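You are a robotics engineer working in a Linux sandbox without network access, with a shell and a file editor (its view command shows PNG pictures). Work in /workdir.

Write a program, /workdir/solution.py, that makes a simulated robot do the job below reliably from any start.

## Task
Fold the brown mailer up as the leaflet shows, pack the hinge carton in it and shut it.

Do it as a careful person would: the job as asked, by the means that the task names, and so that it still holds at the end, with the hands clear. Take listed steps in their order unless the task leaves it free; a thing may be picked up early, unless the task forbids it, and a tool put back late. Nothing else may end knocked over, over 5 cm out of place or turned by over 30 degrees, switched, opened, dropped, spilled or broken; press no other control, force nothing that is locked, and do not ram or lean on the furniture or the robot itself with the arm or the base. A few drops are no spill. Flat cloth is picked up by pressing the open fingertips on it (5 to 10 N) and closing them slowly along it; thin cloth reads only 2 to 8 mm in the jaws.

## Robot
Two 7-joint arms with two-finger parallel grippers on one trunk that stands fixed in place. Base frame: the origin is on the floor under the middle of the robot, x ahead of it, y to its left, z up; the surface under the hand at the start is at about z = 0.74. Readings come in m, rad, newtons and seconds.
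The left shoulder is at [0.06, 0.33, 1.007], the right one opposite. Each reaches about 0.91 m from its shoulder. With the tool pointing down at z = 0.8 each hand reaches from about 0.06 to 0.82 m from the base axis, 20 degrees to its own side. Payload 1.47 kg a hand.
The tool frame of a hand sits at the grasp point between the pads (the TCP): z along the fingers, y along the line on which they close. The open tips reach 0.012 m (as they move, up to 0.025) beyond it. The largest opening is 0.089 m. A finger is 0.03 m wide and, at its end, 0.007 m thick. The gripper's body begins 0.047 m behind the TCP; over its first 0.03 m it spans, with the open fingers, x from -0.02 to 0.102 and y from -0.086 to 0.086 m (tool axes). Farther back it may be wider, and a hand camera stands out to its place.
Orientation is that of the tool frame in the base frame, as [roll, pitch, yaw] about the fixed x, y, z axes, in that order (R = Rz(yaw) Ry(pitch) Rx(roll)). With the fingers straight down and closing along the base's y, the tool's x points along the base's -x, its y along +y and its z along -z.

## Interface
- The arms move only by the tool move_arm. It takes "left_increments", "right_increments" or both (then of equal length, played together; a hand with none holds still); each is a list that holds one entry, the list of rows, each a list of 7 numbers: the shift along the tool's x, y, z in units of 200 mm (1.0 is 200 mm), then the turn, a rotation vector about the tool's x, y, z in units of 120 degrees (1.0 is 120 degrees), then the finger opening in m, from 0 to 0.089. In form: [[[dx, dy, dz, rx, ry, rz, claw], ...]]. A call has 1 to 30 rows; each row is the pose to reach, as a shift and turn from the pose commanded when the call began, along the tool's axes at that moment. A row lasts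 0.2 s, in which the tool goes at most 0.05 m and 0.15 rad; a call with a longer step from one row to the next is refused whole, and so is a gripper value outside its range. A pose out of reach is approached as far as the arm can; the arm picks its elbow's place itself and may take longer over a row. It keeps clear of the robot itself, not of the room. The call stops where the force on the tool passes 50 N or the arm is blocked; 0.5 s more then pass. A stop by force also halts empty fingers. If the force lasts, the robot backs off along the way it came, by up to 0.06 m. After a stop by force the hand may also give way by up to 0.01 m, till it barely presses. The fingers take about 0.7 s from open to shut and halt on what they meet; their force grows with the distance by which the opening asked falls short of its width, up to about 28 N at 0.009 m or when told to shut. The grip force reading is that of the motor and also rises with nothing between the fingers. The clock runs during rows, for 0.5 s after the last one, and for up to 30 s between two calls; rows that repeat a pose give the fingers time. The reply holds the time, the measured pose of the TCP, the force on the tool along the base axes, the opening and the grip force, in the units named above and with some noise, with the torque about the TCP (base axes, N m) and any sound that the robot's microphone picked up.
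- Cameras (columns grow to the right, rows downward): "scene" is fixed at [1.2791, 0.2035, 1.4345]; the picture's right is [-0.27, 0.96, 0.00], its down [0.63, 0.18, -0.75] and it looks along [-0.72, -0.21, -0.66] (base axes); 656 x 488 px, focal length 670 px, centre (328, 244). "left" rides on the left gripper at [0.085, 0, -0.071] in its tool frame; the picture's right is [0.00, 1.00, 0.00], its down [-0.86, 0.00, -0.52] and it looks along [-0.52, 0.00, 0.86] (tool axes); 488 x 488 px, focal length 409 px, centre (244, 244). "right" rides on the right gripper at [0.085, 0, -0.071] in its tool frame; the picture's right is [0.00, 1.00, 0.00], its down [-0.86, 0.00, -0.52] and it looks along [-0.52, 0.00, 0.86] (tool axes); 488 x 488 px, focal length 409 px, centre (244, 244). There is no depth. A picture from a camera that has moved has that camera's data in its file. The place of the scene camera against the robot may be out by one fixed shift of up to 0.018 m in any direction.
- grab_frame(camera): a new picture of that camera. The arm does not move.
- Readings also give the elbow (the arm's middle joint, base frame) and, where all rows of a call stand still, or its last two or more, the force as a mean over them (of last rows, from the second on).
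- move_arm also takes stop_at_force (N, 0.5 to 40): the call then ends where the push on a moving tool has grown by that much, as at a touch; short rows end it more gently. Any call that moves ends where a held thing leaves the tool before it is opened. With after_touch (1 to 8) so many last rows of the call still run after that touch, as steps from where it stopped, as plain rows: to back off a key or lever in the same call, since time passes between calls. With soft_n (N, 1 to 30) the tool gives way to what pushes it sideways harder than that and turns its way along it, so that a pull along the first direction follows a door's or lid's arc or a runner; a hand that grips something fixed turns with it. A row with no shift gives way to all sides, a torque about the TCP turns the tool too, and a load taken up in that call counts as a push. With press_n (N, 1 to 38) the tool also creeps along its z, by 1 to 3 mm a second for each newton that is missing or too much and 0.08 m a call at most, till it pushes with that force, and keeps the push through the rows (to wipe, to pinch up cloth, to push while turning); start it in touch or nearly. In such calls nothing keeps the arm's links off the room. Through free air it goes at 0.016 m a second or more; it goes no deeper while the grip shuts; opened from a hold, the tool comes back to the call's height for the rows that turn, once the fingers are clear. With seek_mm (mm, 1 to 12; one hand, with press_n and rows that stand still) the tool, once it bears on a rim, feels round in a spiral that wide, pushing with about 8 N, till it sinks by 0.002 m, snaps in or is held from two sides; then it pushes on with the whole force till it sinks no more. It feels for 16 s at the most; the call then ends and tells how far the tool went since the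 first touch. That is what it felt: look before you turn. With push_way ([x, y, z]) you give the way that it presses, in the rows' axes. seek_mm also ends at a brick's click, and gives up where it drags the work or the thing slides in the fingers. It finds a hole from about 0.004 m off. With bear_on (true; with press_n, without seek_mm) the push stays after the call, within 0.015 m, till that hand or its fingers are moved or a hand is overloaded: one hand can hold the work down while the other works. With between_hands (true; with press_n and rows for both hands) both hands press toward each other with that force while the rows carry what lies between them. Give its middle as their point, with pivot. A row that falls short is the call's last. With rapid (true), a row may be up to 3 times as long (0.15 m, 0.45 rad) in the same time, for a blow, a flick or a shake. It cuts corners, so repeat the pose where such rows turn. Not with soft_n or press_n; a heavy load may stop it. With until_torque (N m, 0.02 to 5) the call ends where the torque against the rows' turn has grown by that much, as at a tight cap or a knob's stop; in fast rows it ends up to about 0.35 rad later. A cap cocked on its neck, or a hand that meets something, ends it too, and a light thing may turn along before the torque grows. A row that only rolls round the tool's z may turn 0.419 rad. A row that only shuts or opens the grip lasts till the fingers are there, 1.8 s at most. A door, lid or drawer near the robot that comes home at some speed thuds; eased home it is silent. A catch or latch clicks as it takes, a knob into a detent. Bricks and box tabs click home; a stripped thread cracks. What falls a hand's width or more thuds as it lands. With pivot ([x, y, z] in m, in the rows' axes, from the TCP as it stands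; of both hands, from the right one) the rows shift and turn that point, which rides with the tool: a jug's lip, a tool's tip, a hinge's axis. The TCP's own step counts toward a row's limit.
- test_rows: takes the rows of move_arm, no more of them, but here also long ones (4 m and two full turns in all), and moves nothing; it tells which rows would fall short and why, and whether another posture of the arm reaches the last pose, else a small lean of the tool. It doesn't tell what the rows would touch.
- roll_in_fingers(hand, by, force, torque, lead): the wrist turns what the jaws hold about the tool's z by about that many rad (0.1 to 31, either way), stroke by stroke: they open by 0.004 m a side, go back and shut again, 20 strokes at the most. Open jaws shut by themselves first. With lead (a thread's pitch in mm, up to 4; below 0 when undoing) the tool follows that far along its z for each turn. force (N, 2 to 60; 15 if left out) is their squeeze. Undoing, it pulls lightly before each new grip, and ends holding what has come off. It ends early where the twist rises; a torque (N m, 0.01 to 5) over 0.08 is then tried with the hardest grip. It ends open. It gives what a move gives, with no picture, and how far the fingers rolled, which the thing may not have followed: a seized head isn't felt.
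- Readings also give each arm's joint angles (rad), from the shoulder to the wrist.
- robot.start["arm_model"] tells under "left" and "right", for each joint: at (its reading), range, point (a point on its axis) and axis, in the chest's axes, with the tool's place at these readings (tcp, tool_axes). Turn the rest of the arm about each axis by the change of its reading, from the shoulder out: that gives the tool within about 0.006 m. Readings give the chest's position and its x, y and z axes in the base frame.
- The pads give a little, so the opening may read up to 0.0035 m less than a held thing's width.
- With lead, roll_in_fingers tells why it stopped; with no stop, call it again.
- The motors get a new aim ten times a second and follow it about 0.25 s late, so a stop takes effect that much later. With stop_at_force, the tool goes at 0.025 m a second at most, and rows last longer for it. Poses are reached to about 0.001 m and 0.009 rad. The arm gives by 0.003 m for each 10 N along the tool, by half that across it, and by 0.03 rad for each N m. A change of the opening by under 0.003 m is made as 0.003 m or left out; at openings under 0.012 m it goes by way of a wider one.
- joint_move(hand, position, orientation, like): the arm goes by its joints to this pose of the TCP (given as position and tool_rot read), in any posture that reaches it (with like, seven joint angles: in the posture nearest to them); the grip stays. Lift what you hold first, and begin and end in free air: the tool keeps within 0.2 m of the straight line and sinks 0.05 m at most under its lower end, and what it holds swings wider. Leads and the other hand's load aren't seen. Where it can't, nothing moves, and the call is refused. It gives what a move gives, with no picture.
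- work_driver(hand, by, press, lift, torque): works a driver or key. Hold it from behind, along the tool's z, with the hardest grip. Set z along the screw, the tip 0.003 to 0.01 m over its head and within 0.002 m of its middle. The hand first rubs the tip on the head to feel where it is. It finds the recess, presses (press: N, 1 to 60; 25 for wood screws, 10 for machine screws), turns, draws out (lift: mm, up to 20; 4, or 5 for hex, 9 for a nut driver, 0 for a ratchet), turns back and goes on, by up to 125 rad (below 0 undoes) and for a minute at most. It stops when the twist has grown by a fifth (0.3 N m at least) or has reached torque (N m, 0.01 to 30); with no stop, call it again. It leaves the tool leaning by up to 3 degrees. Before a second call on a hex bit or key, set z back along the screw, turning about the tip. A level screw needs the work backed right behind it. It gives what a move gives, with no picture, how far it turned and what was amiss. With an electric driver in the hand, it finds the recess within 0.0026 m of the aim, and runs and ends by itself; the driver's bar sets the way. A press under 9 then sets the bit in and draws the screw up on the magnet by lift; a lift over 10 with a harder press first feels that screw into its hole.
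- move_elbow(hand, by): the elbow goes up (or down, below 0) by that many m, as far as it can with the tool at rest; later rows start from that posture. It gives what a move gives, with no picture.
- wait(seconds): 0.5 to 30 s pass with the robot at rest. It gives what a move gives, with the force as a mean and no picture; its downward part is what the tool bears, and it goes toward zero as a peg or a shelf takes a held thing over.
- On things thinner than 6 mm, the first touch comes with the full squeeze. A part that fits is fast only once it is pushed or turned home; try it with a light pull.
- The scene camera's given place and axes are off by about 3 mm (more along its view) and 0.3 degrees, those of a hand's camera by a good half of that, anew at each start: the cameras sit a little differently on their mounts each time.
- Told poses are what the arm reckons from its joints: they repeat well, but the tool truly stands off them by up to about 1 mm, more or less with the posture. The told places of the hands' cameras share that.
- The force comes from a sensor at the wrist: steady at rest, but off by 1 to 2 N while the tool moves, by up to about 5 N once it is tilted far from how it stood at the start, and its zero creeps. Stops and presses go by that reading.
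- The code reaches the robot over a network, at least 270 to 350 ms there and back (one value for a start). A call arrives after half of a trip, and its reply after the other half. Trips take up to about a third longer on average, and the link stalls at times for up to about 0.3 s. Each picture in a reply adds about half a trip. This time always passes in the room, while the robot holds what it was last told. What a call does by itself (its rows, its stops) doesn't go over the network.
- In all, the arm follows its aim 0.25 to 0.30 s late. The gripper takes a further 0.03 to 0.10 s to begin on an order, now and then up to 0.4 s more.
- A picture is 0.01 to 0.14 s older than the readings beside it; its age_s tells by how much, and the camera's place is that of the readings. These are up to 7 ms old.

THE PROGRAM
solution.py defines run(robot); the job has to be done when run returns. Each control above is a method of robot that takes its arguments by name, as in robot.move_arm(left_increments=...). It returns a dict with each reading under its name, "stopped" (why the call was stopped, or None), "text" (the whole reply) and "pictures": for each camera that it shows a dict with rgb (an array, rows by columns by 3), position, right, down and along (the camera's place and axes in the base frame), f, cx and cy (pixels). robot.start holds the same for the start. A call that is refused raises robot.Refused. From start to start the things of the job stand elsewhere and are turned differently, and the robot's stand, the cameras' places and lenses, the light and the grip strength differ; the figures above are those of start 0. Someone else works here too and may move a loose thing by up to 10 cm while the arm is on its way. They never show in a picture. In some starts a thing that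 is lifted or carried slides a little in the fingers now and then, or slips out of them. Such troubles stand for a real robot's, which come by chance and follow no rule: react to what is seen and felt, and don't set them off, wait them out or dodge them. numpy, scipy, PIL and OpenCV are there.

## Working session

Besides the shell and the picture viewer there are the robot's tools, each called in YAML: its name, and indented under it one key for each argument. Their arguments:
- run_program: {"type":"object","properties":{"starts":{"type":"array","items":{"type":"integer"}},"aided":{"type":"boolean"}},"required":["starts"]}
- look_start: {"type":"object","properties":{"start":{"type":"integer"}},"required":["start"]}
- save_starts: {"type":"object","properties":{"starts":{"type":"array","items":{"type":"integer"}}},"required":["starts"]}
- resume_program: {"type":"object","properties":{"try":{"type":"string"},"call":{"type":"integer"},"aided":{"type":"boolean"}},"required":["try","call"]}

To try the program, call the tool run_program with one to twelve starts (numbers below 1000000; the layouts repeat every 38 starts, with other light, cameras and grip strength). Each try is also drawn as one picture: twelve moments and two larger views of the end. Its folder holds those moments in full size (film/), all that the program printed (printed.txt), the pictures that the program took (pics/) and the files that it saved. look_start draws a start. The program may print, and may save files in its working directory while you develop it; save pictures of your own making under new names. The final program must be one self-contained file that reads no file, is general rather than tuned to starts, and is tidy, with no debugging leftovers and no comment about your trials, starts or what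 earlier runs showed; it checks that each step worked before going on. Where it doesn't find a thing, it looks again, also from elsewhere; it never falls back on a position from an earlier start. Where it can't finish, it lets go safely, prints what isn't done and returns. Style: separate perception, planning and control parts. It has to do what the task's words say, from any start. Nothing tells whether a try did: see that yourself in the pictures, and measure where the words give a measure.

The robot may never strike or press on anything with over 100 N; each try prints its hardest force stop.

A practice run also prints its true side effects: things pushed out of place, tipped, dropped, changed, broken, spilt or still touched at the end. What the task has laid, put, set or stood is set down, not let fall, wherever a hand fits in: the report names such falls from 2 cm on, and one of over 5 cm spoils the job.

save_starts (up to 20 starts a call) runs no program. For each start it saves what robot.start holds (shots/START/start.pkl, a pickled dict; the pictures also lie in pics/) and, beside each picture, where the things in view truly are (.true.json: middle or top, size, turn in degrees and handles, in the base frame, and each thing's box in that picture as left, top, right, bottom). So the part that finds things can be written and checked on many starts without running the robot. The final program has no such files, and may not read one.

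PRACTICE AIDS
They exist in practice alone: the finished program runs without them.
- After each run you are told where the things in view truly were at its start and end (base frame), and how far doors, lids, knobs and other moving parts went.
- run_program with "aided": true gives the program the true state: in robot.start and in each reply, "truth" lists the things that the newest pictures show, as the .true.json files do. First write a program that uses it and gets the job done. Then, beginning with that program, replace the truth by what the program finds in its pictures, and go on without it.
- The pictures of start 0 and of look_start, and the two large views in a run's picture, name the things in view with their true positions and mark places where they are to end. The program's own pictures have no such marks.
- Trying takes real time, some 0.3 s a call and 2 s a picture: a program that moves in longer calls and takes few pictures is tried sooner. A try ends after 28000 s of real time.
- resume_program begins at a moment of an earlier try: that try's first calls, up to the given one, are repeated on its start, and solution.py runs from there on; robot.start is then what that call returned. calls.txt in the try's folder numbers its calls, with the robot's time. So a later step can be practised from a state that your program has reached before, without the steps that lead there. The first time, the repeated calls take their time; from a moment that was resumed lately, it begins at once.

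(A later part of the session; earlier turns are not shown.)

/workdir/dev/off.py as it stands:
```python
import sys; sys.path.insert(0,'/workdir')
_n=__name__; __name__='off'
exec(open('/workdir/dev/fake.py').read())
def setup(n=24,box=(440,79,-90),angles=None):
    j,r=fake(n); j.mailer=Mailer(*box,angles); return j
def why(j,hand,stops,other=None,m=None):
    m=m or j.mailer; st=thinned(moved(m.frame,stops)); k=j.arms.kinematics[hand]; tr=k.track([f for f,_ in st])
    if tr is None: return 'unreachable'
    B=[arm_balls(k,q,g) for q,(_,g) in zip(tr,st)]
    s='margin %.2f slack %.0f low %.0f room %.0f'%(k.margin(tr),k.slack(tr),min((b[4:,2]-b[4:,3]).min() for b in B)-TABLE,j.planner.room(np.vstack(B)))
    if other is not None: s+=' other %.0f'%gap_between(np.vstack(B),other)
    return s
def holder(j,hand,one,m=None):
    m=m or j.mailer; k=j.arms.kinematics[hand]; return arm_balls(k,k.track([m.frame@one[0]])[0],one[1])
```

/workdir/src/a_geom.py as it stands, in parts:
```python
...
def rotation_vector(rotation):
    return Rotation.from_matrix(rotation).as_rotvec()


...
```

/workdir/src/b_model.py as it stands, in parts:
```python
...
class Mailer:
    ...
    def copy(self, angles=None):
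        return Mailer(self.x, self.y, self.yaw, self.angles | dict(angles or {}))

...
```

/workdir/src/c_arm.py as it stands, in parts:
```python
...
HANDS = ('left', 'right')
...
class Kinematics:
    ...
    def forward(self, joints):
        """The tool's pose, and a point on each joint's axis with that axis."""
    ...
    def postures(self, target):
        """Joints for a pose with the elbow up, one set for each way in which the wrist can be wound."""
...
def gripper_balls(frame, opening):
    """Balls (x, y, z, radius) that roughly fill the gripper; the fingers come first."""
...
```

run_program:
  starts: [0,11,15]
  aided: true

```text
start 0: the program ran to its end; ended at 584 s after 264 calls; force stops 0; side effects: none; picture: runs/043_start0/film.png
truly, at the start (base frame, m): brown mailer middle [0.587, 0.049, 0.741], turned 176.0 degrees; hinge carton middle [0.891, -0.143, 0.753], turned -122.0 degrees; brown mailer inside top [0.587, 0.045, 0.743], turned 176.0 degrees; mailer leaflet middle [0.55, -0.304, 0.873], turned 180.0 degrees; brown mailer tuck flap middle [0.57, -0.175, 0.741], turned to -0.0 degrees (shut 90.0, open 0.0); brown mailer lid middle [0.575, -0.103, 0.741], turned to -0.0 degrees (shut 90.0, open 0.0); brown mailer left lid wing middle [0.67, -0.112, 0.741], turned to 0.0 degrees (shut 90.0, open 0.0); brown mailer right lid wing middle [0.48, -0.097, 0.741], turned to 0.0 degrees (shut 90.0, open 0.0); brown mailer right front ear middle [0.486, 0.132, 0.741], turned to -0.0 degrees (shut 90.0, open 0.0); brown mailer right inner wall middle [0.417, 0.062, 0.741], turned to 0.0 degrees (shut 90.0, open 0.0); brown mailer right wall top middle [0.445, 0.06, 0.741], turned to -0.0 degrees (shut 90.0, open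 0.0); brown mailer right outer wall middle [0.474, 0.058, 0.741], turned to -0.0 degrees (shut 90.0, open 0.0); brown mailer back wall middle [0.581, -0.028, 0.741], turned to -0.0 degrees (shut 90.0, open 0.0); brown mailer front wall middle [0.593, 0.125, 0.741], turned to 0.0 degrees (shut 90.0, open 0.0); brown mailer left back ear middle [0.688, -0.035, 0.741], turned to 0.0 degrees (shut 90.0, open 0.0); brown mailer right back ear middle [0.475, -0.018, 0.741], turned to 0.0 degrees (shut 90.0, open 0.0)
truly, at the end (base frame, m): brown mailer middle [0.48, 0.085, 0.741], turned 77.0 degrees; hinge carton middle [0.891, -0.143, 0.753], turned -122.0 degrees; mailer leaflet middle [0.549, -0.303, 0.873], turned 180.0 degrees; brown mailer right lid wing middle [0.464, 0.167, 0.844], turned to 92.3 degrees (shut 90.0, open 0.0); brown mailer tuck flap middle [0.445, 0.093, 0.905], turned to 56.2 degrees (shut 90.0, open 0.0); brown mailer lid middle [0.429, 0.097, 0.842], turned to -1.2 degrees (shut 90.0, open 0.0); brown mailer right wall top middle [0.5, 0.168, 0.792], turned to 91.9 degrees (shut 90.0, open 0.0); brown mailer right outer wall middle [0.5, 0.171, 0.767], turned to 89.4 degrees (shut 90.0, open 0.0); brown mailer back wall middle [0.43, 0.097, 0.767], turned to 89.7 degrees (shut 90.0, open 0.0); brown mailer left lid wing middle [0.429, 0.019, 0.844], turned to 94.6 degrees (shut 90.0, open 0.0)
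truly, parts that move: brown mailer tuck flap turns from 90 (shut) to 0 (open) degrees: -0 at the start, -0 to 112.5 on the way, 56.2 at the end; brown mailer lid turns from 90 (shut) to 0 (open) degrees: -0 at the start, -3.9 to 6.2 on the way, -1.2 at the end; brown mailer left lid wing turns from 90 (shut) to 0 (open) degrees: 0 at the start, 0 to 94.6 on the way, 94.6 at the end; brown mailer right lid wing turns from 90 (shut) to 0 (open) degrees: 0 at the start, -10 to 172 on the way, 92.3 at the end; brown mailer right front ear turns from 90 (shut) to 0 (open) degrees: -0 at the start, -0.6 to 171.8 on the way, 89.4 at the end; brown mailer right inner wall turns from 90 (shut) to 0 (open) degrees: 0 at the start, 0 to 109.6 on the way, 87.3 at the end; brown mailer right wall top turns from 90 (shut) to 0 (open) degrees: -0 at the start, -0 to 99.1 on the way, 91.9 at the end; brown mailer right outer wall turns from 90 (shut) to 0 (open) degrees: -0 at the start, -0 to 90.5 on the way, 89.4 at the end
)
-- 16 the packing of the carton t=426
   430 l[-83.3  51.5 127.4] F[-0.1 -0.1  0.1] g31.9/0N box [-2.4 -2.7] 2 t0 w+=95
  carton (array([ 891., -143.,  753.]), -122)
   (fetch rates 0.79)
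   459 r[467.2  40.3 359. ] F[-0.4  0.3 -0.4] g88.3 box [-2.4 -2.7] 2 t0 w-=92
  carton (array([ 891., -143.,  753.]), -122)
   465 r[124.  456.6  80. ] F[-0.7  0.2 -1. ] g88.3 STOP stopped in row 3 (right hand): the arm was blocked (upper arm on something outsi box [-2.4 -2.7] 2 t0 
Trouble with the packing of the carton: stopped in row 3 (right hand): the arm was blocked (upper arm on something outside); the commanded pose is now the measured one
   468 r[189.  402.9 165.2] F[-0.4  0.1 -0.2] g88.3 box [-2.4 -2.7] 2 t0 
  see24 t=470 off -2.4 -2.7 2.0 tilt 0  (480 85 -103)
  carton (array([ 891., -143.,  753.]), -122)
   (fetch rates 0.79)
  carton (array([ 891., -143.,  753.]), -122)
   503 r[142.4 454.2  79.1] F[-0.5  0.1 -1.1] g88.3 STOP stopped in row 3 (right hand): the arm was blocked (upper arm on something outsi box [0. 0.] 0 t0 
Trouble with the packing of the carton: stopped in row 3 (right hand): the arm was blocked (upper arm on something outside); the commanded pose is now the measured one
   506 r[205.6 397.9 164.1] F[-0.6  0.2 -0.4] g88.3 box [0. 0.] 0 t0 
  see27 t=509 off 0.0 0.0 0.0 tilt 0  (480 85 -103)
  carton (array([ 891., -143.,  753.]), -122)
   (fetch rates 0.79)
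  carton (array([ 891., -143.,  753.]), -122)
   542 r[142.  454.2  79.8] F[-0.5 -0.1 -0.8] g88.3 STOP stopped in row 3 (right hand): the arm was blocked (upper arm on something outsi box [0. 0.] 0 t0 
Trouble with the packing of the carton: stopped in row 3 (right hand): the arm was blocked (upper arm on something outside); the commanded pose is now the measured one
   545 r[205.8 398.1 164.4] F[-0.5 -0.2 -0.8] g88.3 box [0. 0.] 0 t0 
  see30 t=548 off 0.0 0.0 0.0 tilt 0  (480 85 -103)
  carton (array([ 891., -143.,  753.]), -122)
   (fetch rates 0.79)
  carton (array([ 891., -143.,  753.]), -122)
   578 r[142.1 453.8  79.4] F[-0.5  0.1 -1. ] g88.3 STOP stopped in row 3 (right hand): the arm was blocked (upper arm on something outsi box [0. 0.] 0 t0 
Trouble with the packing of the carton: stopped in row 3 (right hand): the arm was blocked (upper arm on something outside); the commanded pose is now the measured one
   580 r[205.9 397.7 164.1] F[-0.2  0.1 -0.8] g88.3 box [0. 0.] 0 t0 
  see33 t=583 off 0.0 0.0 0.0 tilt 0  (480 85 -103)
GAVE UP the packing of the carton has not worked

start 11: the program ran to its end; ended at 185 s after 96 calls; force stops 0; side effects: none; picture: runs/043_start11/film.png
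truly, at the start (base frame, m): brown mailer middle [0.536, 0.232, 0.741], turned -152.0 degrees; hinge carton middle [0.86, 0.157, 0.753], turned -18.0 degrees; brown mailer inside top [0.538, 0.228, 0.743], turned -152.0 degrees; mailer leaflet middle [0.55, -0.154, 0.873], turned 180.0 degrees; brown mailer right lid wing middle [0.524, 0.052, 0.741], turned to 0.0 degrees (shut 90.0, open 0.0); brown mailer front wall middle [0.5, 0.299, 0.741], turned to 0.0 degrees (shut 90.0, open 0.0); brown mailer right back ear middle [0.477, 0.114, 0.741], turned to 0.0 degrees (shut 90.0, open 0.0); brown mailer left front ear middle [0.594, 0.349, 0.741], turned to -0.0 degrees (shut 90.0, open 0.0); brown mailer tuck flap middle [0.642, 0.034, 0.741], turned to -0.0 degrees (shut 90.0, open 0.0); brown mailer right front ear middle [0.406, 0.248, 0.741], turned to -0.0 degrees (shut 90.0, open 0.0); brown mailer lid middle [0.608, 0.097, 0.741], turned to -0.0 degrees (shut 90.0, open 0.0); brown mailer right inner wall middle [0.385, 0.151, 0.741], turned to 0.0 degrees (shut 90.0, open 0.0); brown mailer right wall top middle [0.41, 0.164, 0.741], turned to -0.0 degrees (shut 90.0, open 0.0); brown mailer right outer wall middle [0.435, 0.178, 0.741], turned to -0.0 degrees (shut 90.0, open 0.0); brown mailer back wall middle [0.572, 0.164, 0.741], turned to -0.0 degrees (shut 90.0, open 0.0); brown mailer left outer wall middle [0.636, 0.286, 0.741], turned to -0.0 degrees (shut 90.0, open 0.0)
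truly, at the end (base frame, m): brown mailer middle [0.536, 0.232, 0.741], turned -152.0 degrees; hinge carton middle [0.86, 0.157, 0.753], turned -18.0 degrees; brown mailer inside top [0.538, 0.228, 0.743], turned -152.0 degrees; brown mailer front wall middle [0.5, 0.3, 0.742], turned to 0.0 degrees (shut 90.0, open 0.0); brown mailer right front ear middle [0.406, 0.248, 0.742], turned to -0.0 degrees (shut 90.0, open 0.0); mailer leaflet middle [0.55, -0.154, 0.873], turned 180.0 degrees; brown mailer left front ear middle [0.595, 0.349, 0.742], turned to 0.0 degrees (shut 90.0, open 0.0); brown mailer right outer wall middle [0.436, 0.178, 0.742], turned to 0.0 degrees (shut 90.0, open 0.0); square brown tile middle [0.46, -0.585, 0.746], turned 0.0 degrees; mosaic sample middle [0.66, -0.501, 0.817], turned 0.0 degrees; brown mailer right wall top middle [0.41, 0.164, 0.742], turned to -0.0 degrees (shut 90.0, open 0.0); small white tile middle [0.375, -0.61, 0.746], turned 0.0 degrees; brown mailer right inner wall middle [0.386, 0.151, 0.742], turned to -0.0 degrees (shut 90.0, open 0.0); brown mailer left outer wall middle [0.637, 0.286, 0.742], turned to 0.1 degrees (shut 90.0, open 0.0)
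truly, parts that move: brown mailer right lid wing turns from 90 (shut) to 0 (open) degrees: 0 at the start, 0 to 0 on the way, -0 at the end; brown mailer front wall turns from 90 (shut) to 0 (open) degrees: 0 at the start, 0 to 0 on the way, 0 at the end; brown mailer right back ear turns from 90 (shut) to 0 (open) degrees: 0 at the start, 0 to 0 on the way, 0 at the end; brown mailer left front ear turns from 90 (shut) to 0 (open) degrees: -0 at the start, -0 to -0 on the way, 0 at the end; brown mailer tuck flap turns from 90 (shut) to 0 (open) degrees: -0 at the start, -0 to -0 on the way, -0 at the end; brown mailer right front ear turns from 90 (shut) to 0 (open) degrees: -0 at the start, -0 to -0 on the way, -0 at the end; brown mailer lid turns from 90 (shut) to 0 (open) degrees: -0 at the start, -0 to -0 on the way, -0 at the end; brown mailer right inner wall turns from 90 (shut) to 0 (open) degrees: 0 at the start, 0 to 0 on the way, -0 at the end
. 0.] 0 t0 
   86 l[29.9 35.4 29.6] F[-0.1  0.2  0.2] g0.0 box [0. 0.] 0 t0 
   89 l[ 29.7  86.3 125. ] F[-0.2  0.1  0.1] g0.0 box [0. 0.] 0 t0 
   92 r[  3.8 -49.6 121.5] F[-0.  -0.2  0.2] g0.0 box [0. 0.] 0 t0 
  see4 t=92 off 0.0 0.0 0.0 tilt 0 front=0 (536 232 28)
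  see5 t=98 off 0.0 0.0 0.0 tilt 0  (536 232 28)
   102 r[ 30.5 -15.3   9.5] F[0.3 0.1 2.5] g0.0 box [0. 0.] 0 t0 
   103 r[ 30.4 -15.3   9.2] F[-0.5 -0.4 13.8] g0.0 box [0. 0.] 0 t0 
   104 r[ 30.4 -15.3   9.1] F[-4.1 -0.5 21.2] g0.0 box [0. 0.] 0 t0 
   105 r[ 30.4 -15.3   9.2] F[-4.6 -1.  24.4] g0.0 box [0. 0.] 0 t0 
   106 r[ 30.3 -15.3   9.3] F[ 1.   0.5 24. ] g0.0 box [0. 0.] 0 t0 
   107 r[ 30.4 -15.3   9.2] F[-2.9 -0.6 27.2] g0.0 box [0. 0.] 0 t0 
   110 l[ 28.8 123.6  -4.2] F[-0.2 -0.2  0.2] g0.0 box [0. 0.] 0 t0 
   111 l[ 29.3 120.6  -4.5] F[0.1 3.7 0.1] g0.0 box [0. 0.] 0 t0 
   113 l[ 30.3 119.6  -5.2] F[ 0.3 24.5  5.3] g0.0 box [0. 0.] 0 t0 
   114 l[ 30.4 119.6  -5.2] F[ 1.5 19.   3.9] g0.0 box [0. 0.] 0 t0 
   120 l[ 29.4 128.4  25.4] F[-0.2  0.1  0.1] g0.0 box [0. 0.] 0 t0 
   126 l[29.5 36.7 29.4] F[-0.   0.1  0.1] g0.0 box [0. 0.] 0 t0 
   130 l[ 30.2  86.9 125. ] F[-0.2 -0.1  0.1] g0.0 box [0. 0.] 0 t0 
   133 r[  3.2 -50.2 121. ] F[0.3 0.1 0.5] g0.0 box [0. 0.] 0 t0 
  see6 t=133 off 0.0 0.0 0.0 tilt 0 front=0 (536 232 28)
  see7 t=139 off 0.0 0.0 0.0 tilt 0  (536 232 28)
   143 r[ 30.5 -15.2   9.6] F[0.5 0.2 2.5] g0.0 box [0. 0.] 0 t0 
   144 r[ 30.5 -15.2   9.3] F[-0.6  0.4 13.3] g0.0 box [0. 0.] 0 t0 
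   145 r[ 30.5 -15.2   9.2] F[-4.9 -2.2 21.7] g0.0 box [0. 0.] 0 t0 
   146 r[ 30.5 -15.3   9.2] F[-2.3 -0.6 22.9] g0.0 box [0. 0.] 0 t0 
   148 r[ 30.4 -15.2   9.2] F[-0.4  0.  25.3] g0.0 box [0. 0.] 0 t0 
   151 l[ 30.  123.9  -3.6] F[-0.3 -0.1  0.2] g0.0 box [0. 0.] 0 t0 
   152 l[ 30.1 120.2  -4. ] F[-0.1  3.8  0.4] g0.0 box [0. 0.] 0 t0 
   154 l[ 31.2 119.5  -4.8] F[ 0.7 24.5  5.1] g0.0 box [0. 0.] 0 t0 
   155 l[ 31.3 119.5  -4.8] F[ 2.2 18.6  1.9] g0.0 box [0. 0.] 0 t0 
   160 l[ 30.  128.   26.1] F[-0.2  0.2  0.3] g0.0 box [0. 0.] 0 t0 
   167 l[29.6 35.9 29.4] F[-0.2  0.   0.3] g0.0 box [0. 0.] 0 t0 
   170 l[ 29.4  87.3 125.2] F[-0.3 -0.2 -0.1] g0.0 box [0. 0.] 0 t0 
   173 r[  3.2 -49.9 121.4] F[0.  0.1 0.3] g0.0 box [0. 0.] 0 t0 
  see8 t=173 off 0.0 0.0 0.0 tilt 0 front=0 (536 232 28)
GAVE UP the front wall has not worked
   177 l[ 30.4 171.1 210.1] F[-0.3  0.1  0.2] g0.0 box [0. 0.] 0 t0 
   179 r[-23.8 -84.  233.2] F[-0.   0.1  0.4] g0.0 box [0. 0.] 0 t0

start 15: the program ran to its end; ended at 530 s after 274 calls; force stops 0; side effects: none; picture: runs/043_start15/film.png
truly, at the start (base frame, m): brown mailer middle [0.444, 0.098, 0.741], turned 149.0 degrees; hinge carton middle [0.793, -0.01, 0.753], turned -68.0 degrees; brown mailer inside top [0.441, 0.094, 0.743], turned 149.0 degrees; mailer leaflet middle [0.55, -0.254, 0.873], turned 180.0 degrees; brown mailer left back ear middle [0.496, -0.023, 0.741], turned to 0.0 degrees (shut 90.0, open 0.0); brown mailer left lid wing middle [0.445, -0.083, 0.741], turned to 0.0 degrees (shut 90.0, open 0.0); brown mailer left inner wall middle [0.589, 0.008, 0.741], turned to 0.0 degrees (shut 90.0, open 0.0); brown mailer left wall top middle [0.565, 0.023, 0.741], turned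 to -0.0 degrees (shut 90.0, open 0.0); brown mailer left outer wall middle [0.541, 0.038, 0.741], turned to -0.0 degrees (shut 90.0, open 0.0); brown mailer lid middle [0.364, -0.032, 0.741], turned to -0.0 degrees (shut 90.0, open 0.0); brown mailer back wall middle [0.403, 0.032, 0.741], turned to -0.0 degrees (shut 90.0, open 0.0); brown mailer tuck flap middle [0.326, -0.093, 0.741], turned to -0.0 degrees (shut 90.0, open 0.0); brown mailer left front ear middle [0.574, 0.106, 0.741], turned to -0.0 degrees (shut 90.0, open 0.0); brown mailer right front ear middle [0.392, 0.218, 0.741], turned to -0.0 degrees (shut 90.0, open 0.0); brown mailer right wall top middle [0.322, 0.172, 0.741], turned to -0.0 degrees (shut 90.0, open 0.0); brown mailer right outer wall middle [0.346, 0.157, 0.741], turned to -0.0 degrees (shut 90.0, open 0.0)
truly, at the end (base frame, m): brown mailer middle [0.482, 0.136, 0.741], turned 77.0 degrees; hinge carton middle [0.688, 0.113, 0.753], turned -65.0 degrees; brown mailer inside top [0.478, 0.137, 0.743], turned 77.0 degrees; brown mailer tuck flap middle [0.447, 0.145, 0.905], turned to 57.1 degrees (shut 90.0, open 0.0); brown mailer right lid wing middle [0.466, 0.219, 0.844], turned to 89.2 degrees (shut 90.0, open 0.0); mailer leaflet middle [0.55, -0.254, 0.873], turned 180.0 degrees; brown mailer lid middle [0.43, 0.148, 0.842], turned to -1.3 degrees (shut 90.0, open 0.0); brown mailer right wall top middle [0.501, 0.219, 0.792], turned to 91.3 degrees (shut 90.0, open 0.0); brown mailer right outer wall middle [0.502, 0.222, 0.767], turned to 89.4 degrees (shut 90.0, open 0.0); brown mailer left lid wing middle [0.43, 0.07, 0.844], turned to 93.5 degrees (shut 90.0, open 0.0); brown mailer back wall middle [0.432, 0.148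, 0.767], turned to 89.8 degrees (shut 90.0, open 0.0); brown mailer front wall middle [0.532, 0.124, 0.767], turned to 89.9 degrees (shut 90.0, open 0.0)
truly, parts that move: brown mailer left back ear turns from 90 (shut) to 0 (open) degrees: 0 at the start, -1.3 to 166.3 on the way, 89.4 at the end; brown mailer left lid wing turns from 90 (shut) to 0 (open) degrees: 0 at the start, 0 to 172 on the way, 93.5 at the end; brown mailer left inner wall turns from 90 (shut) to 0 (open) degrees: 0 at the start, 0 to 104.3 on the way, 89.3 at the end; brown mailer left wall top turns from 90 (shut) to 0 (open) degrees: -0 at the start, -0 to 99.4 on the way, 89.9 at the end; brown mailer left outer wall turns from 90 (shut) to 0 (open) degrees: -0 at the start, -0.1 to 90.5 on the way, 89.4 at the end; brown mailer lid turns from 90 (shut) to 0 (open) degrees: -0 at the start, -2 to 6.1 on the way, -1.3 at the end; brown mailer back wall turns from 90 (shut) to 0 (open) degrees: -0 at the start, -0 to 122.5 on the way, 89.8 at the end; brown mailer tuck flap turns from 90 (shut) to 0 (open) degrees: -0 at the start, -0 to 57.2 on the way, 57.1 at the end
g0.0 box [0. 0.] 0 t0 
   403 l[-57.4 -49.   86.2] F[-2.7  0.   0.3] g8.8/1N box [1.  0.3] 0 t0 lid=-1 tuck=57 w-=168
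   404 l[-57.2 -50.7  86.3] F[-3.2  0.5  1.1] g6.8/13N box [1.  0.3] 0 t0 w-=172
   407 l[-166.2  -51.   131. ] F[-0.3  0.1 -0.1] g36.0/0N box [0. 0.] 0 t0 back=90 w-=93
  see21 t=407 off -0.0 0.0 0.0 tilt 0 w-=93 (483 133 -105)
-- 15 a wing t=407
   410 l[-165.6  -50.7  130.5] F[-0.4  0.3  0. ] g24.1/0N box [0. 0.] 0 t0 
   419 l[-32.1  51.7  18.3] F[-0.6 -0.1  0. ] g2.7 box [0. 0.] 0 t0 
   422 r[ 49.1  51.5 136.8] F[ 0.1 -0.2 -0.8] g20.1/0N box [0. 0.] 0 t0 
   423 r[ 49.2  51.4 137.1] F[-0.1 -0.3 -0.9] g0.0 box [0. 0.] 0 t0 
   437 r[ 59.4 -49.3  85.9] F[ 2.6 -1.3 -0.1] g8.5/2N box [-1.  -0.3] 0 t0 w+=170
   438 r[ 58.6 -50.8  86. ] F[ 2.7 -0.6 -0.1] g6.8/15N box [-1.  -0.3] 0 t0 w+=172
   441 r[158.6 -52.3 141.8] F[ 0.5 -0.5 -0.4] g36.0/0N box [0. 0.] 0 t0 w+=94
  see22 t=441 off 0.0 -0.1 0.0 tilt 0 w+=94 (483 133 -105)
-- 16 the packing of the carton t=441
   445 l[-82.9  51.  127. ] F[-0.6  0.   0. ] g32.0/0N box [-2.6 -1.7] 2 t0 w-=89
  carton (array([793., -10., 753.]), -68)
   456 l[-217.1 -143.6  359.3] F[-0.6  0.2  0. ] g88.1 box [-2.6 -1.7] 2 t0 
  carton (array([743., -73., 753.]), -72)
  carton (array([743., -73., 753.]), -72)
  carton (array([743., -73., 753.]), -72)
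   475 l[131.4 304.9  16.7] F[-0.4 -0.3  2.1] g50.0 box [-2.6 -1.7] 2 t0 
   476 l[131.1 304.4  22.1] F[-0.5  0.5 -1.7] g50.0 box [-2.6 -1.7] 2 t0 
   479 l[-34.5 203.   16.5] F[-0.8 -0.1 -0.8] g50.0 box [-2.6 -1.7] 2 t0 
   481 l[-38.7 198.7  94.1] F[-0.7 -0.1 -0.3] g88.4 box [-2.6 -1.7] 2 t0 
  carton (array([688., 113., 753.]), -65)
   484 r[517.   52.7 359. ] F[0.5 0.  0. ] g87.7 box [-2.6 -1.7] 2 t0 
Trouble with the packing of the carton: it found no way there; nothing moved
   490 l[-91.6 154.8 193.4] F[-0.7  0.2  0. ] g88.4 box [-2.6 -1.7] 2 t0 
  see28 t=496 off -2.6 -1.7 2.0 tilt 0  (482 136 -103)
  carton (array([688., 113., 753.]), -65)
Trouble with the packing of the carton: it found no way there; nothing moved
  see30 t=507 off 0.0 0.0 0.0 tilt 0  (482 136 -103)
  carton (array([688., 113., 753.]), -65)
Trouble with the packing of the carton: it found no way there; nothing moved
  see32 t=518 off 0.0 0.0 0.0 tilt 0  (482 136 -103)
  carton (array([688., 113., 753.]), -65)
Trouble with the packing of the carton: it found no way there; nothing moved
  see34 t=528 off 0.0 0.0 0.0 tilt 0  (482 136 -103)
GAVE UP the packing of the carton has not worked
```

```bash
ls /workdir/runs | tail -4
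```

```text
042_start24
043_start0
043_start11
043_start15
```

View /workdir/runs/043_start0/film.png

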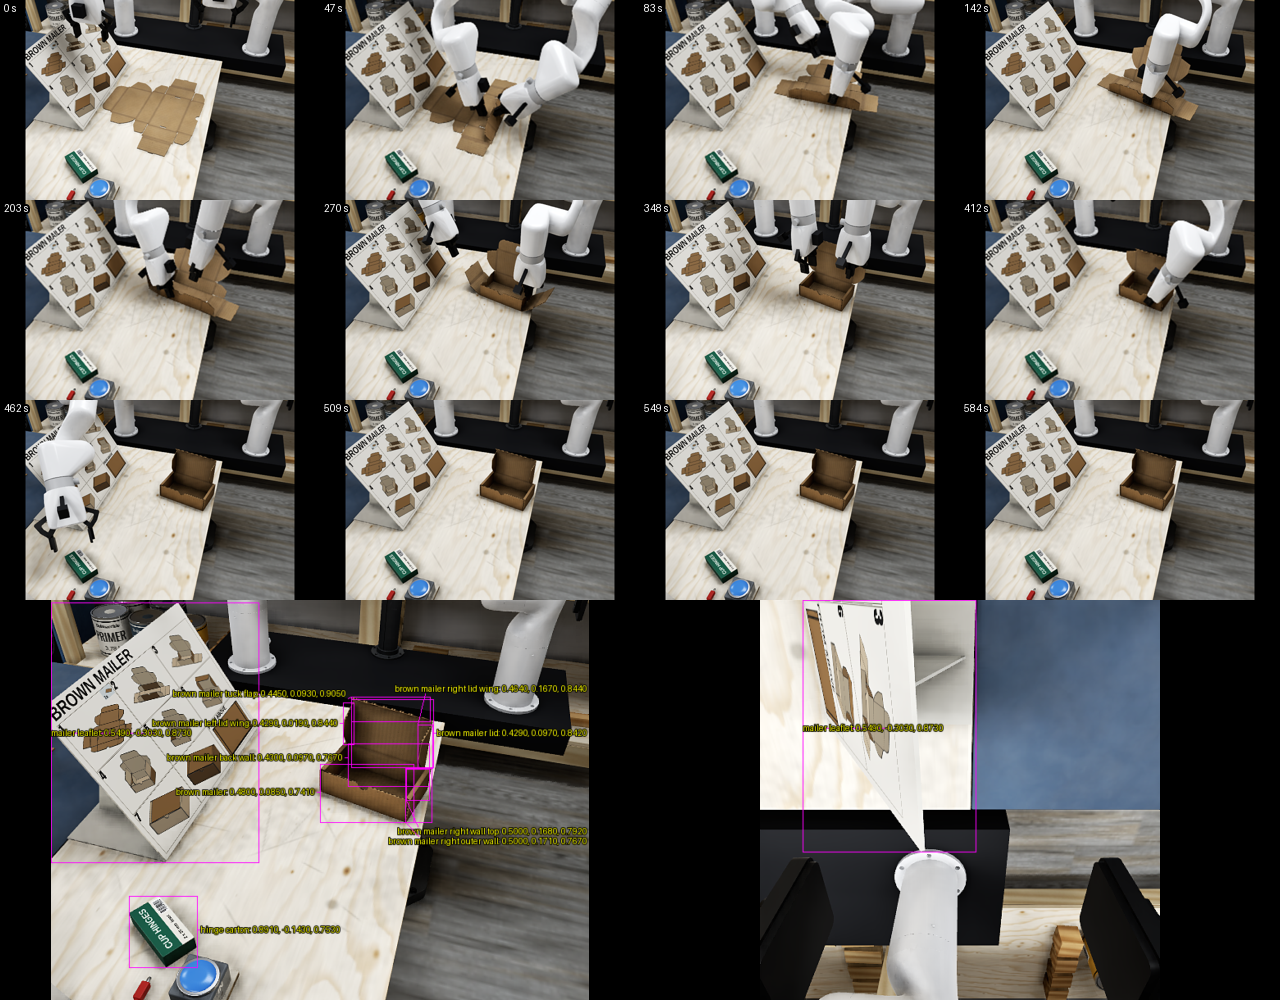

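```bash
cd /workdir && grep -v '^   [0-9]' runs/043_start0/printed.txt | head -70; ls runs/043_start0 | head -50; grep -n "" runs/043_start0/calls.txt | sed -n '195,215p' | cut -c1-400
```

```text
survey (587.0 49.0 -4.0) 
-- 0 the front wall t=3
  see1 t=18 off 0.0 0.0 0.0 tilt 0  (587 49 -4)
  see2 t=53 off 1.1 -1.9 -1.0 tilt 0 front=72 (588 47 -5)
-- 1 the back wall's crease t=53
  see3 t=66 off 0.0 0.0 0.0 tilt 0  (588 47 -5)
  see4 t=76 off -0.2 -0.3 -0.0 tilt 0  (480 81 -90)
  see5 t=99 off 0.0 0.0 0.0 tilt 0 back=28 (480 81 -90)
-- 2 the back wall t=99
  see6 t=127 off 0.0 -1.0 0.0 tilt 0 front=72 back=64 (479 81 -90)
-- 3 a back ear t=127
  see7 t=142 off -0.2 -0.1 0.2 tilt 0  (480 81 -105)
  see8 t=155 off 0.0 -0.3 0.1 tilt 0 back=53 be+=87 (480 81 -105)
-- 4 a front ear t=155
  see9 t=167 off 0.0 -0.3 0.1 tilt 0 fe+=90 (480 81 -105)
-- 5 an outer side wall t=167
  see10 t=191 off 1.0 0.2 0.2 tilt 0 o+=41 t+=14 (480 80 -105)
-- 6 a back ear t=191
  see11 t=216 off -3.2 0.8 0.1 tilt 0 back=46 o+=17 t+=48 i+=10 be-=90 (481 83 -105)
-- 7 a front ear t=216
  see12 t=228 off -0.0 1.1 0.0 tilt 0 fe-=90 (481 83 -105)
-- 8 an outer side wall t=228
  see13 t=251 off 0.0 0.6 0.1 tilt 0 o-=41 t-=7 (481 83 -105)
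-- 9 an inner side wall t=251
  see14 t=270 off 0.0 0.0 0.0 tilt 0 back=88 t+=26 i+=1 (481 83 -105)
-- 10 an inner side wall t=295
  see15 t=299 off 1.0 0.3 0.0 tilt 0 back=87 (481 82 -105)
-- 11 a tab t=326
  see16 t=333 off 0.0 0.0 0.0 tilt 0 o+=89 t+=91 i+=88 t-=71 i-=110 (481 82 -105)
-- 12 a tab t=333
  see17 t=342 off -0.3 1.0 0.0 tilt 0 o-=89 t-=92 i-=87 (482 82 -105)
-- 13 the tuck t=342
  see18 t=348 off 0.0 0.0 0.0 tilt 0  (482 82 -105)
  see19 t=375 off -0.3 0.7 0.1 tilt 0 tuck=55 (483 82 -105)
-- 14 a wing t=375
  see20 t=391 off 0.0 0.7 0.1 tilt 0 w-=94 (483 82 -105)
-- 15 a wing t=391
  see21 t=426 off 0.3 -0.9 0.1 tilt 0 w+=95 (482 82 -105)
-- 16 the packing of the carton t=426
  carton (array([ 891., -143.,  753.]), -122)
   (fetch rates 0.79)
  carton (array([ 891., -143.,  753.]), -122)
Trouble with the packing of the carton: stopped in row 3 (right hand): the arm was blocked (upper arm on something outside); the commanded pose is now the measured one
  see24 t=470 off -2.4 -2.7 2.0 tilt 0  (480 85 -103)
  carton (array([ 891., -143.,  753.]), -122)
   (fetch rates 0.79)
  carton (array([ 891., -143.,  753.]), -122)
Trouble with the packing of the carton: stopped in row 3 (right hand): the arm was blocked (upper arm on something outside); the commanded pose is now the measured one
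  see27 t=509 off 0.0 0.0 0.0 tilt 0  (480 85 -103)
  carton (array([ 891., -143.,  753.]), -122)
   (fetch rates 0.79)
  carton (array([ 891., -143.,  753.]), -122)
Trouble with the packing of the carton: stopped in row 3 (right hand): the arm was blocked (upper arm on something outside); the commanded pose is now the measured one
  see30 t=548 off 0.0 0.0 0.0 tilt 0  (480 85 -103)
  carton (array([ 891., -143.,  753.]), -122)
   (fetch rates 0.79)
  carton (array([ 891., -143.,  753.]), -122)
Trouble with the packing of the carton: stopped in row 3 (right hand): the arm was blocked (upper arm on something outside); the commanded pose is now the measured one
  see33 t=583 off 0.0 0.0 0.0 tilt 0  (480 85 -103)
GAVE UP the packing of the carton has not worked
calls.txt
film
film.png
look00.pkl
look01.pkl
look02.pkl
look03.pkl
look04.pkl
look05.pkl
look06.pkl
look07.pkl
look08.pkl
look09.pkl
look10.pkl
look11.pkl
look12.pkl
look13.pkl
look14.pkl
look15.pkl
look16.pkl
look17.pkl
look18.pkl
look19.pkl
look20.pkl
look21.pkl
look22.pkl
look23.pkl
look24.pkl
look25.pkl
look26.pkl
look27.pkl
look28.pkl
look29.pkl
look30.pkl
look31.pkl
look32.pkl
look33.pkl
pics
printed.txt
solution.py
195:195 392.3 s grab_frame
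196:196 393.9 s move_arm
197:197 399.2 s joint_move
198:198 402.8 s move_arm
199:199 405.1 s move_arm
200:200 406.5 s move_arm
201:201 412.1 s joint_move
202:202 414.1 s joint_move
203:203 421.0 s move_arm
204:204 422.8 s move_arm
205:205 425.9 s move_arm
206:206 426.2 s grab_frame
207:207 426.8 s grab_frame
208:208 427.2 s grab_frame
209:209 429.9 s move_arm
210:210 433.7 s joint_move
211:211 434.0 s grab_frame
212:212 434.5 s grab_frame
213:213 434.9 s grab_frame
214:214 438.1 s joint_move
215:215 458.6 s move_arm
```

```bash
cd /workdir && sed -n '/^-- 5/,/^-- 7/p' runs/043_start0/printed.txt | cut -c1-170; sed -n '/^-- 9/,/^-- 11/p' runs/043_start0/printed.txt | cut -c1-170;  grep -v '^   [0-9]' runs/043_start15/printed.txt | grep see | head -24
```

```text
-- 5 an outer side wall t=167
   174 r[214.6  25.1   1.6] F[ 3.5 -4.2 12.2] g0.0 box [ 0.3 -1. ] 0 t1 
   175 r[210.2  25.8   1.5] F[1.4 0.4 3.3] g0.0 box [0. 0.] 0 t0 
   176 r[200.   25.2   1.5] F[4.5 0.1 3.6] g0.0 box [-1.  -0.3] 0 t0 
   177 r[199.2  24.8   1.7] F[4.9 0.5 2.2] g0.0 box [-1.9 -0.5] 0 t0 
   178 r[198.6  25.    1.7] F[ 7.2 -1.2  5.4] g0.0 box [-1.9 -0.5] 0 t0 
   185 r[135.8  25.3  80.5] F[1.6 0.1 1.2] g0.0 box [0. 0.] 0 t0 o+=44 t+=31 i+=12
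   188 r[81.4 25.3 88.4] F[ 0.5 -0.2  0.2] g0.0 box [0. 0.] 0 t0 o+=87 t+=22 i+=6
   191 r[210.1  24.7 127.7] F[-0.1 -0.3 -0.1] g0.0 box [0. 0.] 0 t0 o+=41 t+=14 i+=1
  see10 t=191 off 1.0 0.2 0.2 tilt 0 o+=41 t+=14 (480 80 -105)
-- 6 a back ear t=191
   194 r[208.5  24.4 127.1] F[ 0.2  0.1 -0.3] g24.0/0N box [-1.  -0.3] 0 t0 
   201 r[32.6 51.  18.4] F[ 2.4 -0.9  3.8] g3.1 box [-3.2  0.2] 0 t0 o+=16 t+=47 i+=13
   203 l[-51.5  52.2 136.2] F[ 0.  -0.1  0.3] g19.9/0N box [-4.1 -0.1] 0 t0 
   205 l[-51.7  52.2 137.2] F[-0.2 -0.1  0.1] g0.0 box [-4.1 -0.1] 0 t0 
   214 l[-53.1 -60.4  25. ] F[-0.5  0.7  1.5] g0.0 box [-2.9 -0.8] 0 t0 back=46 i+=10 be-=172
   216 l[-171.1   -8.8  120.1] F[-0.2 -0.1  0. ] g0.0 box [-3.2  0.2] 0 t0 be-=90
  see11 t=216 off -3.2 0.8 0.1 tilt 0 back=46 o+=17 t+=48 i+=10 be-=90 (481 83 -105)
-- 7 a front ear t=216
-- 9 an inner side wall t=251
   259 l[-84.7  -2.5  42. ] F[-0.7 -7.  16.8] g0.0 box [0. 0.] 0 t0 back=87
   260 l[-84.9  -2.4  41.9] F[-0.7 -3.1 17.9] g0.0 box [0. 0.] 0 t0 
   261 l[-84.8  -2.4  41.9] F[-1.3 -2.6 19.6] g0.0 box [0. 0.] 0 t0 o+=20
   264 r[ 85.3  51.  127.4] F[-0.4 -0.1  0.1] g19.9/0N box [0. 0.] 0 t0 t+=26 i+=1
   266 r[ 85.5  51.4 127.3] F[-0.4 -0.1  0.1] g0.0 box [0. 0.] 0 t0 
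  see14 t=270 off 0.0 0.0 0.0 tilt 0 back=88 t+=26 i+=1 (481 83 -105)
   276 r[81.4 25.4 88.8] F[ 0.3 -0.3  0. ] g0.0 box [1.  0.3] 0 t0 o+=81 t+=34 i+=4
   283 r[70.7 13.  27.4] F[-0.8 -0.3  2.4] g48.0/1N box [1.  0.3] 0 t0 be+=90 o+=90 t+=99 i+=26
   285 r[68.8 13.5  9. ] F[ 0.7 -0.2  4.2] g44.4/1N box [1.  0.3] 0 t0 i+=47
   286 r[73.4 13.1  6.4] F[-2.   0.2  0.2] g32.9/2N box [1.  0.3] 0 t0 o+=89 i+=55
   287 r[76.1 13.   6.8] F[-1.8  0.5 -0.1] g27.6/5N box [1.  0.3] 0 t1 t+=88 i+=72
   289 r[79.3 13.   6.2] F[-1.  1.  0.] g21.1/2N box [1.  0.3] 0 t1 t+=82 i+=84
   290 r[80.3 13.1  7. ] F[-2.7  1.6  0.1] g19.2/5N box [1.  0.3] 0 t1 t+=78 i+=90
   292 r[82.8 13.1  6. ] F[-2.9 -0.7  0.1] g14.9/4N box [1.  0.3] 0 t0 t+=72 i+=102
   293 r[85.2 13.1  6.1] F[-1.  -0.2 -0.1] g9.6/1N box [1.  0.3] 0 t1 t+=77
   295 r[85.3 12.9  5.7] F[-1.5  0.5  0. ] g9.1/26N box [1.  0.3] 0 t0 
-- 10 an inner side wall t=295
   297 l[-85.   14.1 160.6] F[-0.2 -0.3 -0.1] g0.0 box [1.  0.3] 0 t0 
  see15 t=299 off 1.0 0.3 0.0 tilt 0 back=87 (481 82 -105)
   306 l[-81.4  24.7  88.8] F[-1.6  0.2  0.7] g0.0 box [0. 0.] 0 t0 o-=90 t-=14 i-=6
   313 l[-70.   13.1  25.8] F[ 2.1 -0.1  1.3] g46.8/1N box [-1.  -0.3] 0 t0 t-=99 i-=28
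   315 l[-68.5  12.8   6.4] F[-0.4 -0.3  1.5] g44.4/1N box [0. 0.] 0 t0 i-=45
   317 l[-73.5  12.5   5.9] F[-1.2  0.3  0.2] g33.6/3N box [0. 0.] 0 t0 i-=54
   318 l[-76.7  12.5   6.1] F[ 0.  -0.1  0.5] g28.1/6N box [0. 0.] 0 t0 o-=88 t-=84 i-=75
   320 l[-79.3  12.5   6.1] F[-0.9 -0.   0.8] g21.1/3N box [0. 0.] 0 t0 t+=79 t-=81 i-=86
   321 l[-80.5  12.9   6.1] F[ 0.5 -0.5  0.8] g19.7/6N box [0. 0.] 0 t0 t-=78 i-=90
   323 l[-82.9  12.7   6.3] F[ 0.1 -0.2  0.4] g14.9/6N box [0. 0.] 0 t0 t-=72 i-=102
   325 l[-84.8  12.6   5.2] F[ 1.  -0.2  0.5] g10.8/4N box [0. 0.] 0 t0 back=86 t-=70 i-=108
   326 l[-85.   12.6   5.4] F[-0.7  0.   0.3] g9.1/21N box [0. 0.] 0 t0 
-- 11 a tab t=326
  see1 t=18 off 0.0 0.0 0.0 tilt 0  (444 98 -31)
  see2 t=52 off 0.5 -0.9 0.0 tilt 0 front=73 (444 97 -31)
  see3 t=62 off -0.0 -0.0 0.0 tilt 0  (444 97 -31)
  see4 t=77 off -1.2 0.5 0.1 tilt 0  (480 132 -90)
  see5 t=104 off -3.0 0.5 0.3 tilt 0 back=26 (481 135 -90)
  see6 t=108 off 0.8 0.4 0.5 tilt 0  (519 130 -90)
  see7 t=138 off 0.0 0.0 0.0 tilt 0 front=73 back=64 (519 130 -90)
  see8 t=152 off -0.5 -0.2 0.1 tilt 0  (481 131 -105)
  see9 t=166 off 0.0 -0.0 0.1 tilt 0 back=51 be+=87 (481 131 -105)
  see10 t=178 off 0.0 -0.0 0.1 tilt 0 fe+=90 (481 131 -105)
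  see11 t=201 off -0.0 0.2 0.0 tilt 0 o+=41 t+=12 (481 131 -105)
  see12 t=227 off -2.9 0.1 -0.3 tilt 0 back=46 o+=13 t+=46 i+=17 be-=93 (481 134 -105)
  see13 t=240 off 0.0 0.5 -0.2 tilt 0 fe-=90 (481 134 -105)
  see14 t=264 off 0.0 -0.4 -0.1 tilt 0 o-=41 t-=5 (481 134 -105)
  see15 t=281 off 0.7 1.2 0.0 tilt 0 back=88 t+=25 i+=6 (482 133 -105)
  see16 t=311 off -0.0 0.0 0.0 tilt 0 back=88 (482 133 -105)
  see17 t=350 off -0.0 0.0 0.0 tilt 0 o+=89 t+=90 i+=89 (482 133 -105)
  see18 t=358 off -0.3 1.0 0.0 tilt 0 o-=89 t-=91 i-=88 (483 133 -105)
  see19 t=366 off 0.0 0.0 0.0 tilt 0  (483 133 -105)
  see20 t=391 off 0.0 0.1 -0.0 tilt 0 tuck=55 (483 133 -105)
  see21 t=407 off -0.0 0.0 0.0 tilt 0 w-=93 (483 133 -105)
  see22 t=441 off 0.0 -0.1 0.0 tilt 0 w+=94 (483 133 -105)
  see28 t=496 off -2.6 -1.7 2.0 tilt 0  (482 136 -103)
  see30 t=507 off 0.0 0.0 0.0 tilt 0  (482 136 -103)
```

```bash
cd /workdir && cat > dev/t4.py <<'E'
exec(open('/workdir/dev/off.py').read())
import glob
def proj(p,P):
    R=np.array([p['right'],p['down'],p['along']]); q=(np.asarray(P)-1000*np.array(p['position']))@R.T
    return q[:,:2]/q[:,2:]*p['f']+(p['cx'],p['cy']),q[:,2]
out=[]
for f in sys.argv[1:]:
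    f,c=f.split(':')
    d=pickle.load(open(f,'rb')); p=d['pics'][c]; im=cv2.imdecode(p['rgb'],1)[...,::-1].copy()
    for h in HANDS:
        B=d['bodies'][h]; uv,z=proj(p,B[:,:3])
        for (u,v),zz,r in zip(uv,z,B[:,3]):
            if zz>r+20: cv2.circle(im,(int(u),int(v)),int(r*p['f']/zz),(0,0,255) if h=='left' else (255,0,0),1)
    out.append(cv2.resize(im,(656,488)) if c!='scene' else im)
cv2.imwrite('pics/m.png',np.hstack(out))
E
python dev/t4.py runs/043_start0/look23.pkl:scene runs/043_start15/look26.pkl:scene; python - <<'E'
import pickle,numpy as np
s=pickle.load(open('/workdir/shots/0/start.pkl','rb')); m=s['arm_model']['right']
for k in m: print(k,np.round(m[k],3).tolist())
E
```

```text
at [-0.996, 0.68, 1.548, 1.753, -0.689, 1.414, -2.469]
range [[-3.054, 3.054], [-2.025, 2.059], [-3.054, 3.054], [-0.052, 3.159], [-3.054, 3.054], [-1.658, 3.107], [-3.054, 3.054]]
point [[0.06, -0.33, 0.0], [0.06, -0.33, 0.0], [0.16, -0.484, 0.228], [0.205, -0.457, 0.227], [0.507, -0.279, 0.233], [0.507, -0.279, 0.233], [0.567, -0.231, 0.136]]
axis [[0.0, 0.0, 1.0], [0.839, 0.544, 0.0], [0.342, -0.527, 0.778], [-0.404, 0.665, 0.628], [0.773, 0.616, -0.155], [-0.623, 0.782, 0.0], [0.001, 0.001, -1.0]]Traceback (most recent call last):
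  File "<stdin>", line 3, in <module>
    return _wrapfunc(a, 'round', decimals=decimals, out=out)
    return _wrapit(obj, method, *args, **kwds)
    result = getattr(arr, method)(*args, **kwds)
numpy._core._exceptions._UFuncOutputCastingError: Cannot cast ufunc 'multiply' output from dtype('float64') to dtype('bool') with casting rule 'same_kind'
```

View /workdir/pics/m.png

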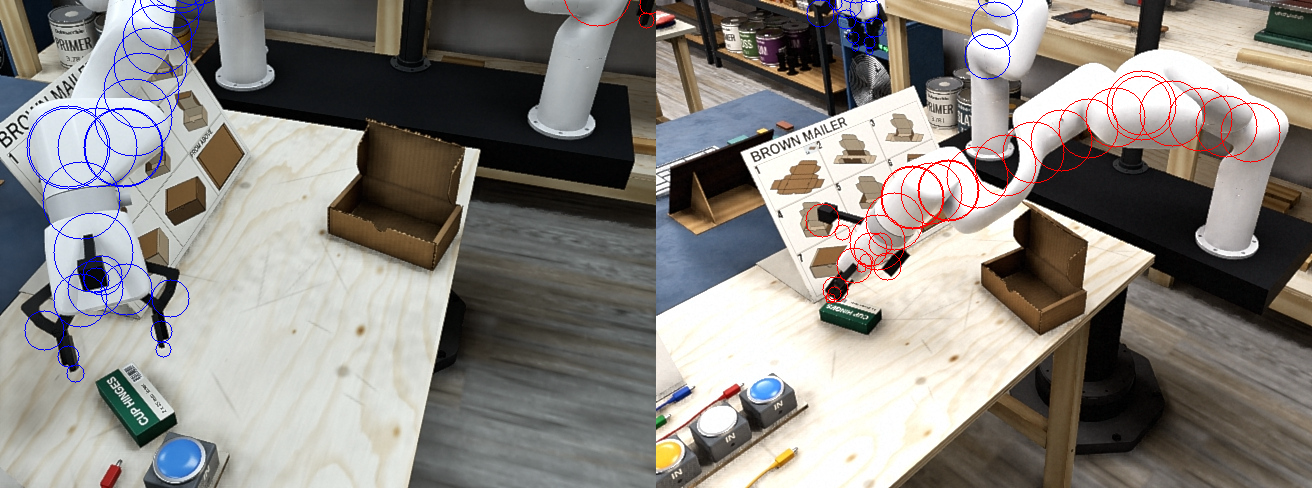

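```bash
cd /workdir && export OMP_NUM_THREADS=1 && cat > dev/t4.py <<'E'
exec(open('/workdir/dev/off.py').read())
from scipy.optimize import least_squares
def proj(p,P):
    R=np.array([p['right'],p['down'],p['along']]); q=(np.asarray(P)-1000*np.array(p['position']))@R.T
    return q[:,:2]/q[:,2:]*p['f']+(p['cx'],p['cy']),q[:,2]
def joints_of(d,h,k):
    if 'joints' in d: return d['joints'][h]
    T=d['tools'][h]; E=d['bodies'][h][18,:3]; bestq=None
    for q0 in k.postures(T):
        def res(q):
            t,p,_=k.forward(q); return np.r_[t[:3,3]-T[:3,3],300*rotation_vector(t[:3,:3]@T[:3,:3].T),p[3]-E]
        r=least_squares(res,q0)
        if bestq is None or r.cost<bestq[0]: bestq=r.cost,r.x
    return bestq[1]
def model(k,q):
    tool,p,d=k.forward(q); B=[]
    for j,al,si,rows in ((1,2,1,((0,-25,58),(0,60,50),(65,58,50),(125,35,50),(185,5,50),(240,0,50))),
                      (3,2,3,((0,-40,50),(0,55,48))),
                      (4,4,3,((-295,42,46),(-250,18,45),(-200,0,44),(-155,0,42))),
                      (4,4,5,((-105,25,42),(-55,58,36),(0,62,42),(0,-10,46))),
                      (6,6,5,((-100,0,48),(-45,0,46)))):
        B+=[(*(p[j]+t*d[al]+s*d[si]),r) for t,s,r in rows]
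    return np.array(B)
if __name__=='off' and len(sys.argv)>1:
  out=[]
  for f in sys.argv[1:]:
    f,c=f.split(':'); n=int(re.search(r'start(\d+)',f)[1]); st=pickle.load(open('/workdir/shots/%d/start.pkl'%(n%38),'rb'))
    d=pickle.load(open(f,'rb')); p=d['pics'][c]; im=cv2.imdecode(p['rgb'],1)[...,::-1].copy()
    for h in HANDS:
        k=Kinematics(st,h); q=joints_of(d,h,k)
        B=np.vstack([model(k,q),gripper_balls(d['tools'][h],d['openings'][h])]); uv,z=proj(p,B[:,:3])
        for (u,v),zz,r in zip(uv,z,B[:,3]):
            if zz>r+20: cv2.circle(im,(int(u),int(v)),int(r*p['f']/zz),(0,0,255) if h=='left' else (255,0,0),1)
    out.append(cv2.resize(im,(656,488)))
  cv2.imwrite('pics/m.png',np.vstack([np.hstack(out[i:i+2]) for i in range(0,len(out),2)]))
E
R=runs/043_start15; python dev/t4.py $R/look26.pkl:scene $R/look01.pkl:scene $R/look11.pkl:scene $R/look15.pkl:scene
```

```text
(no output)
```

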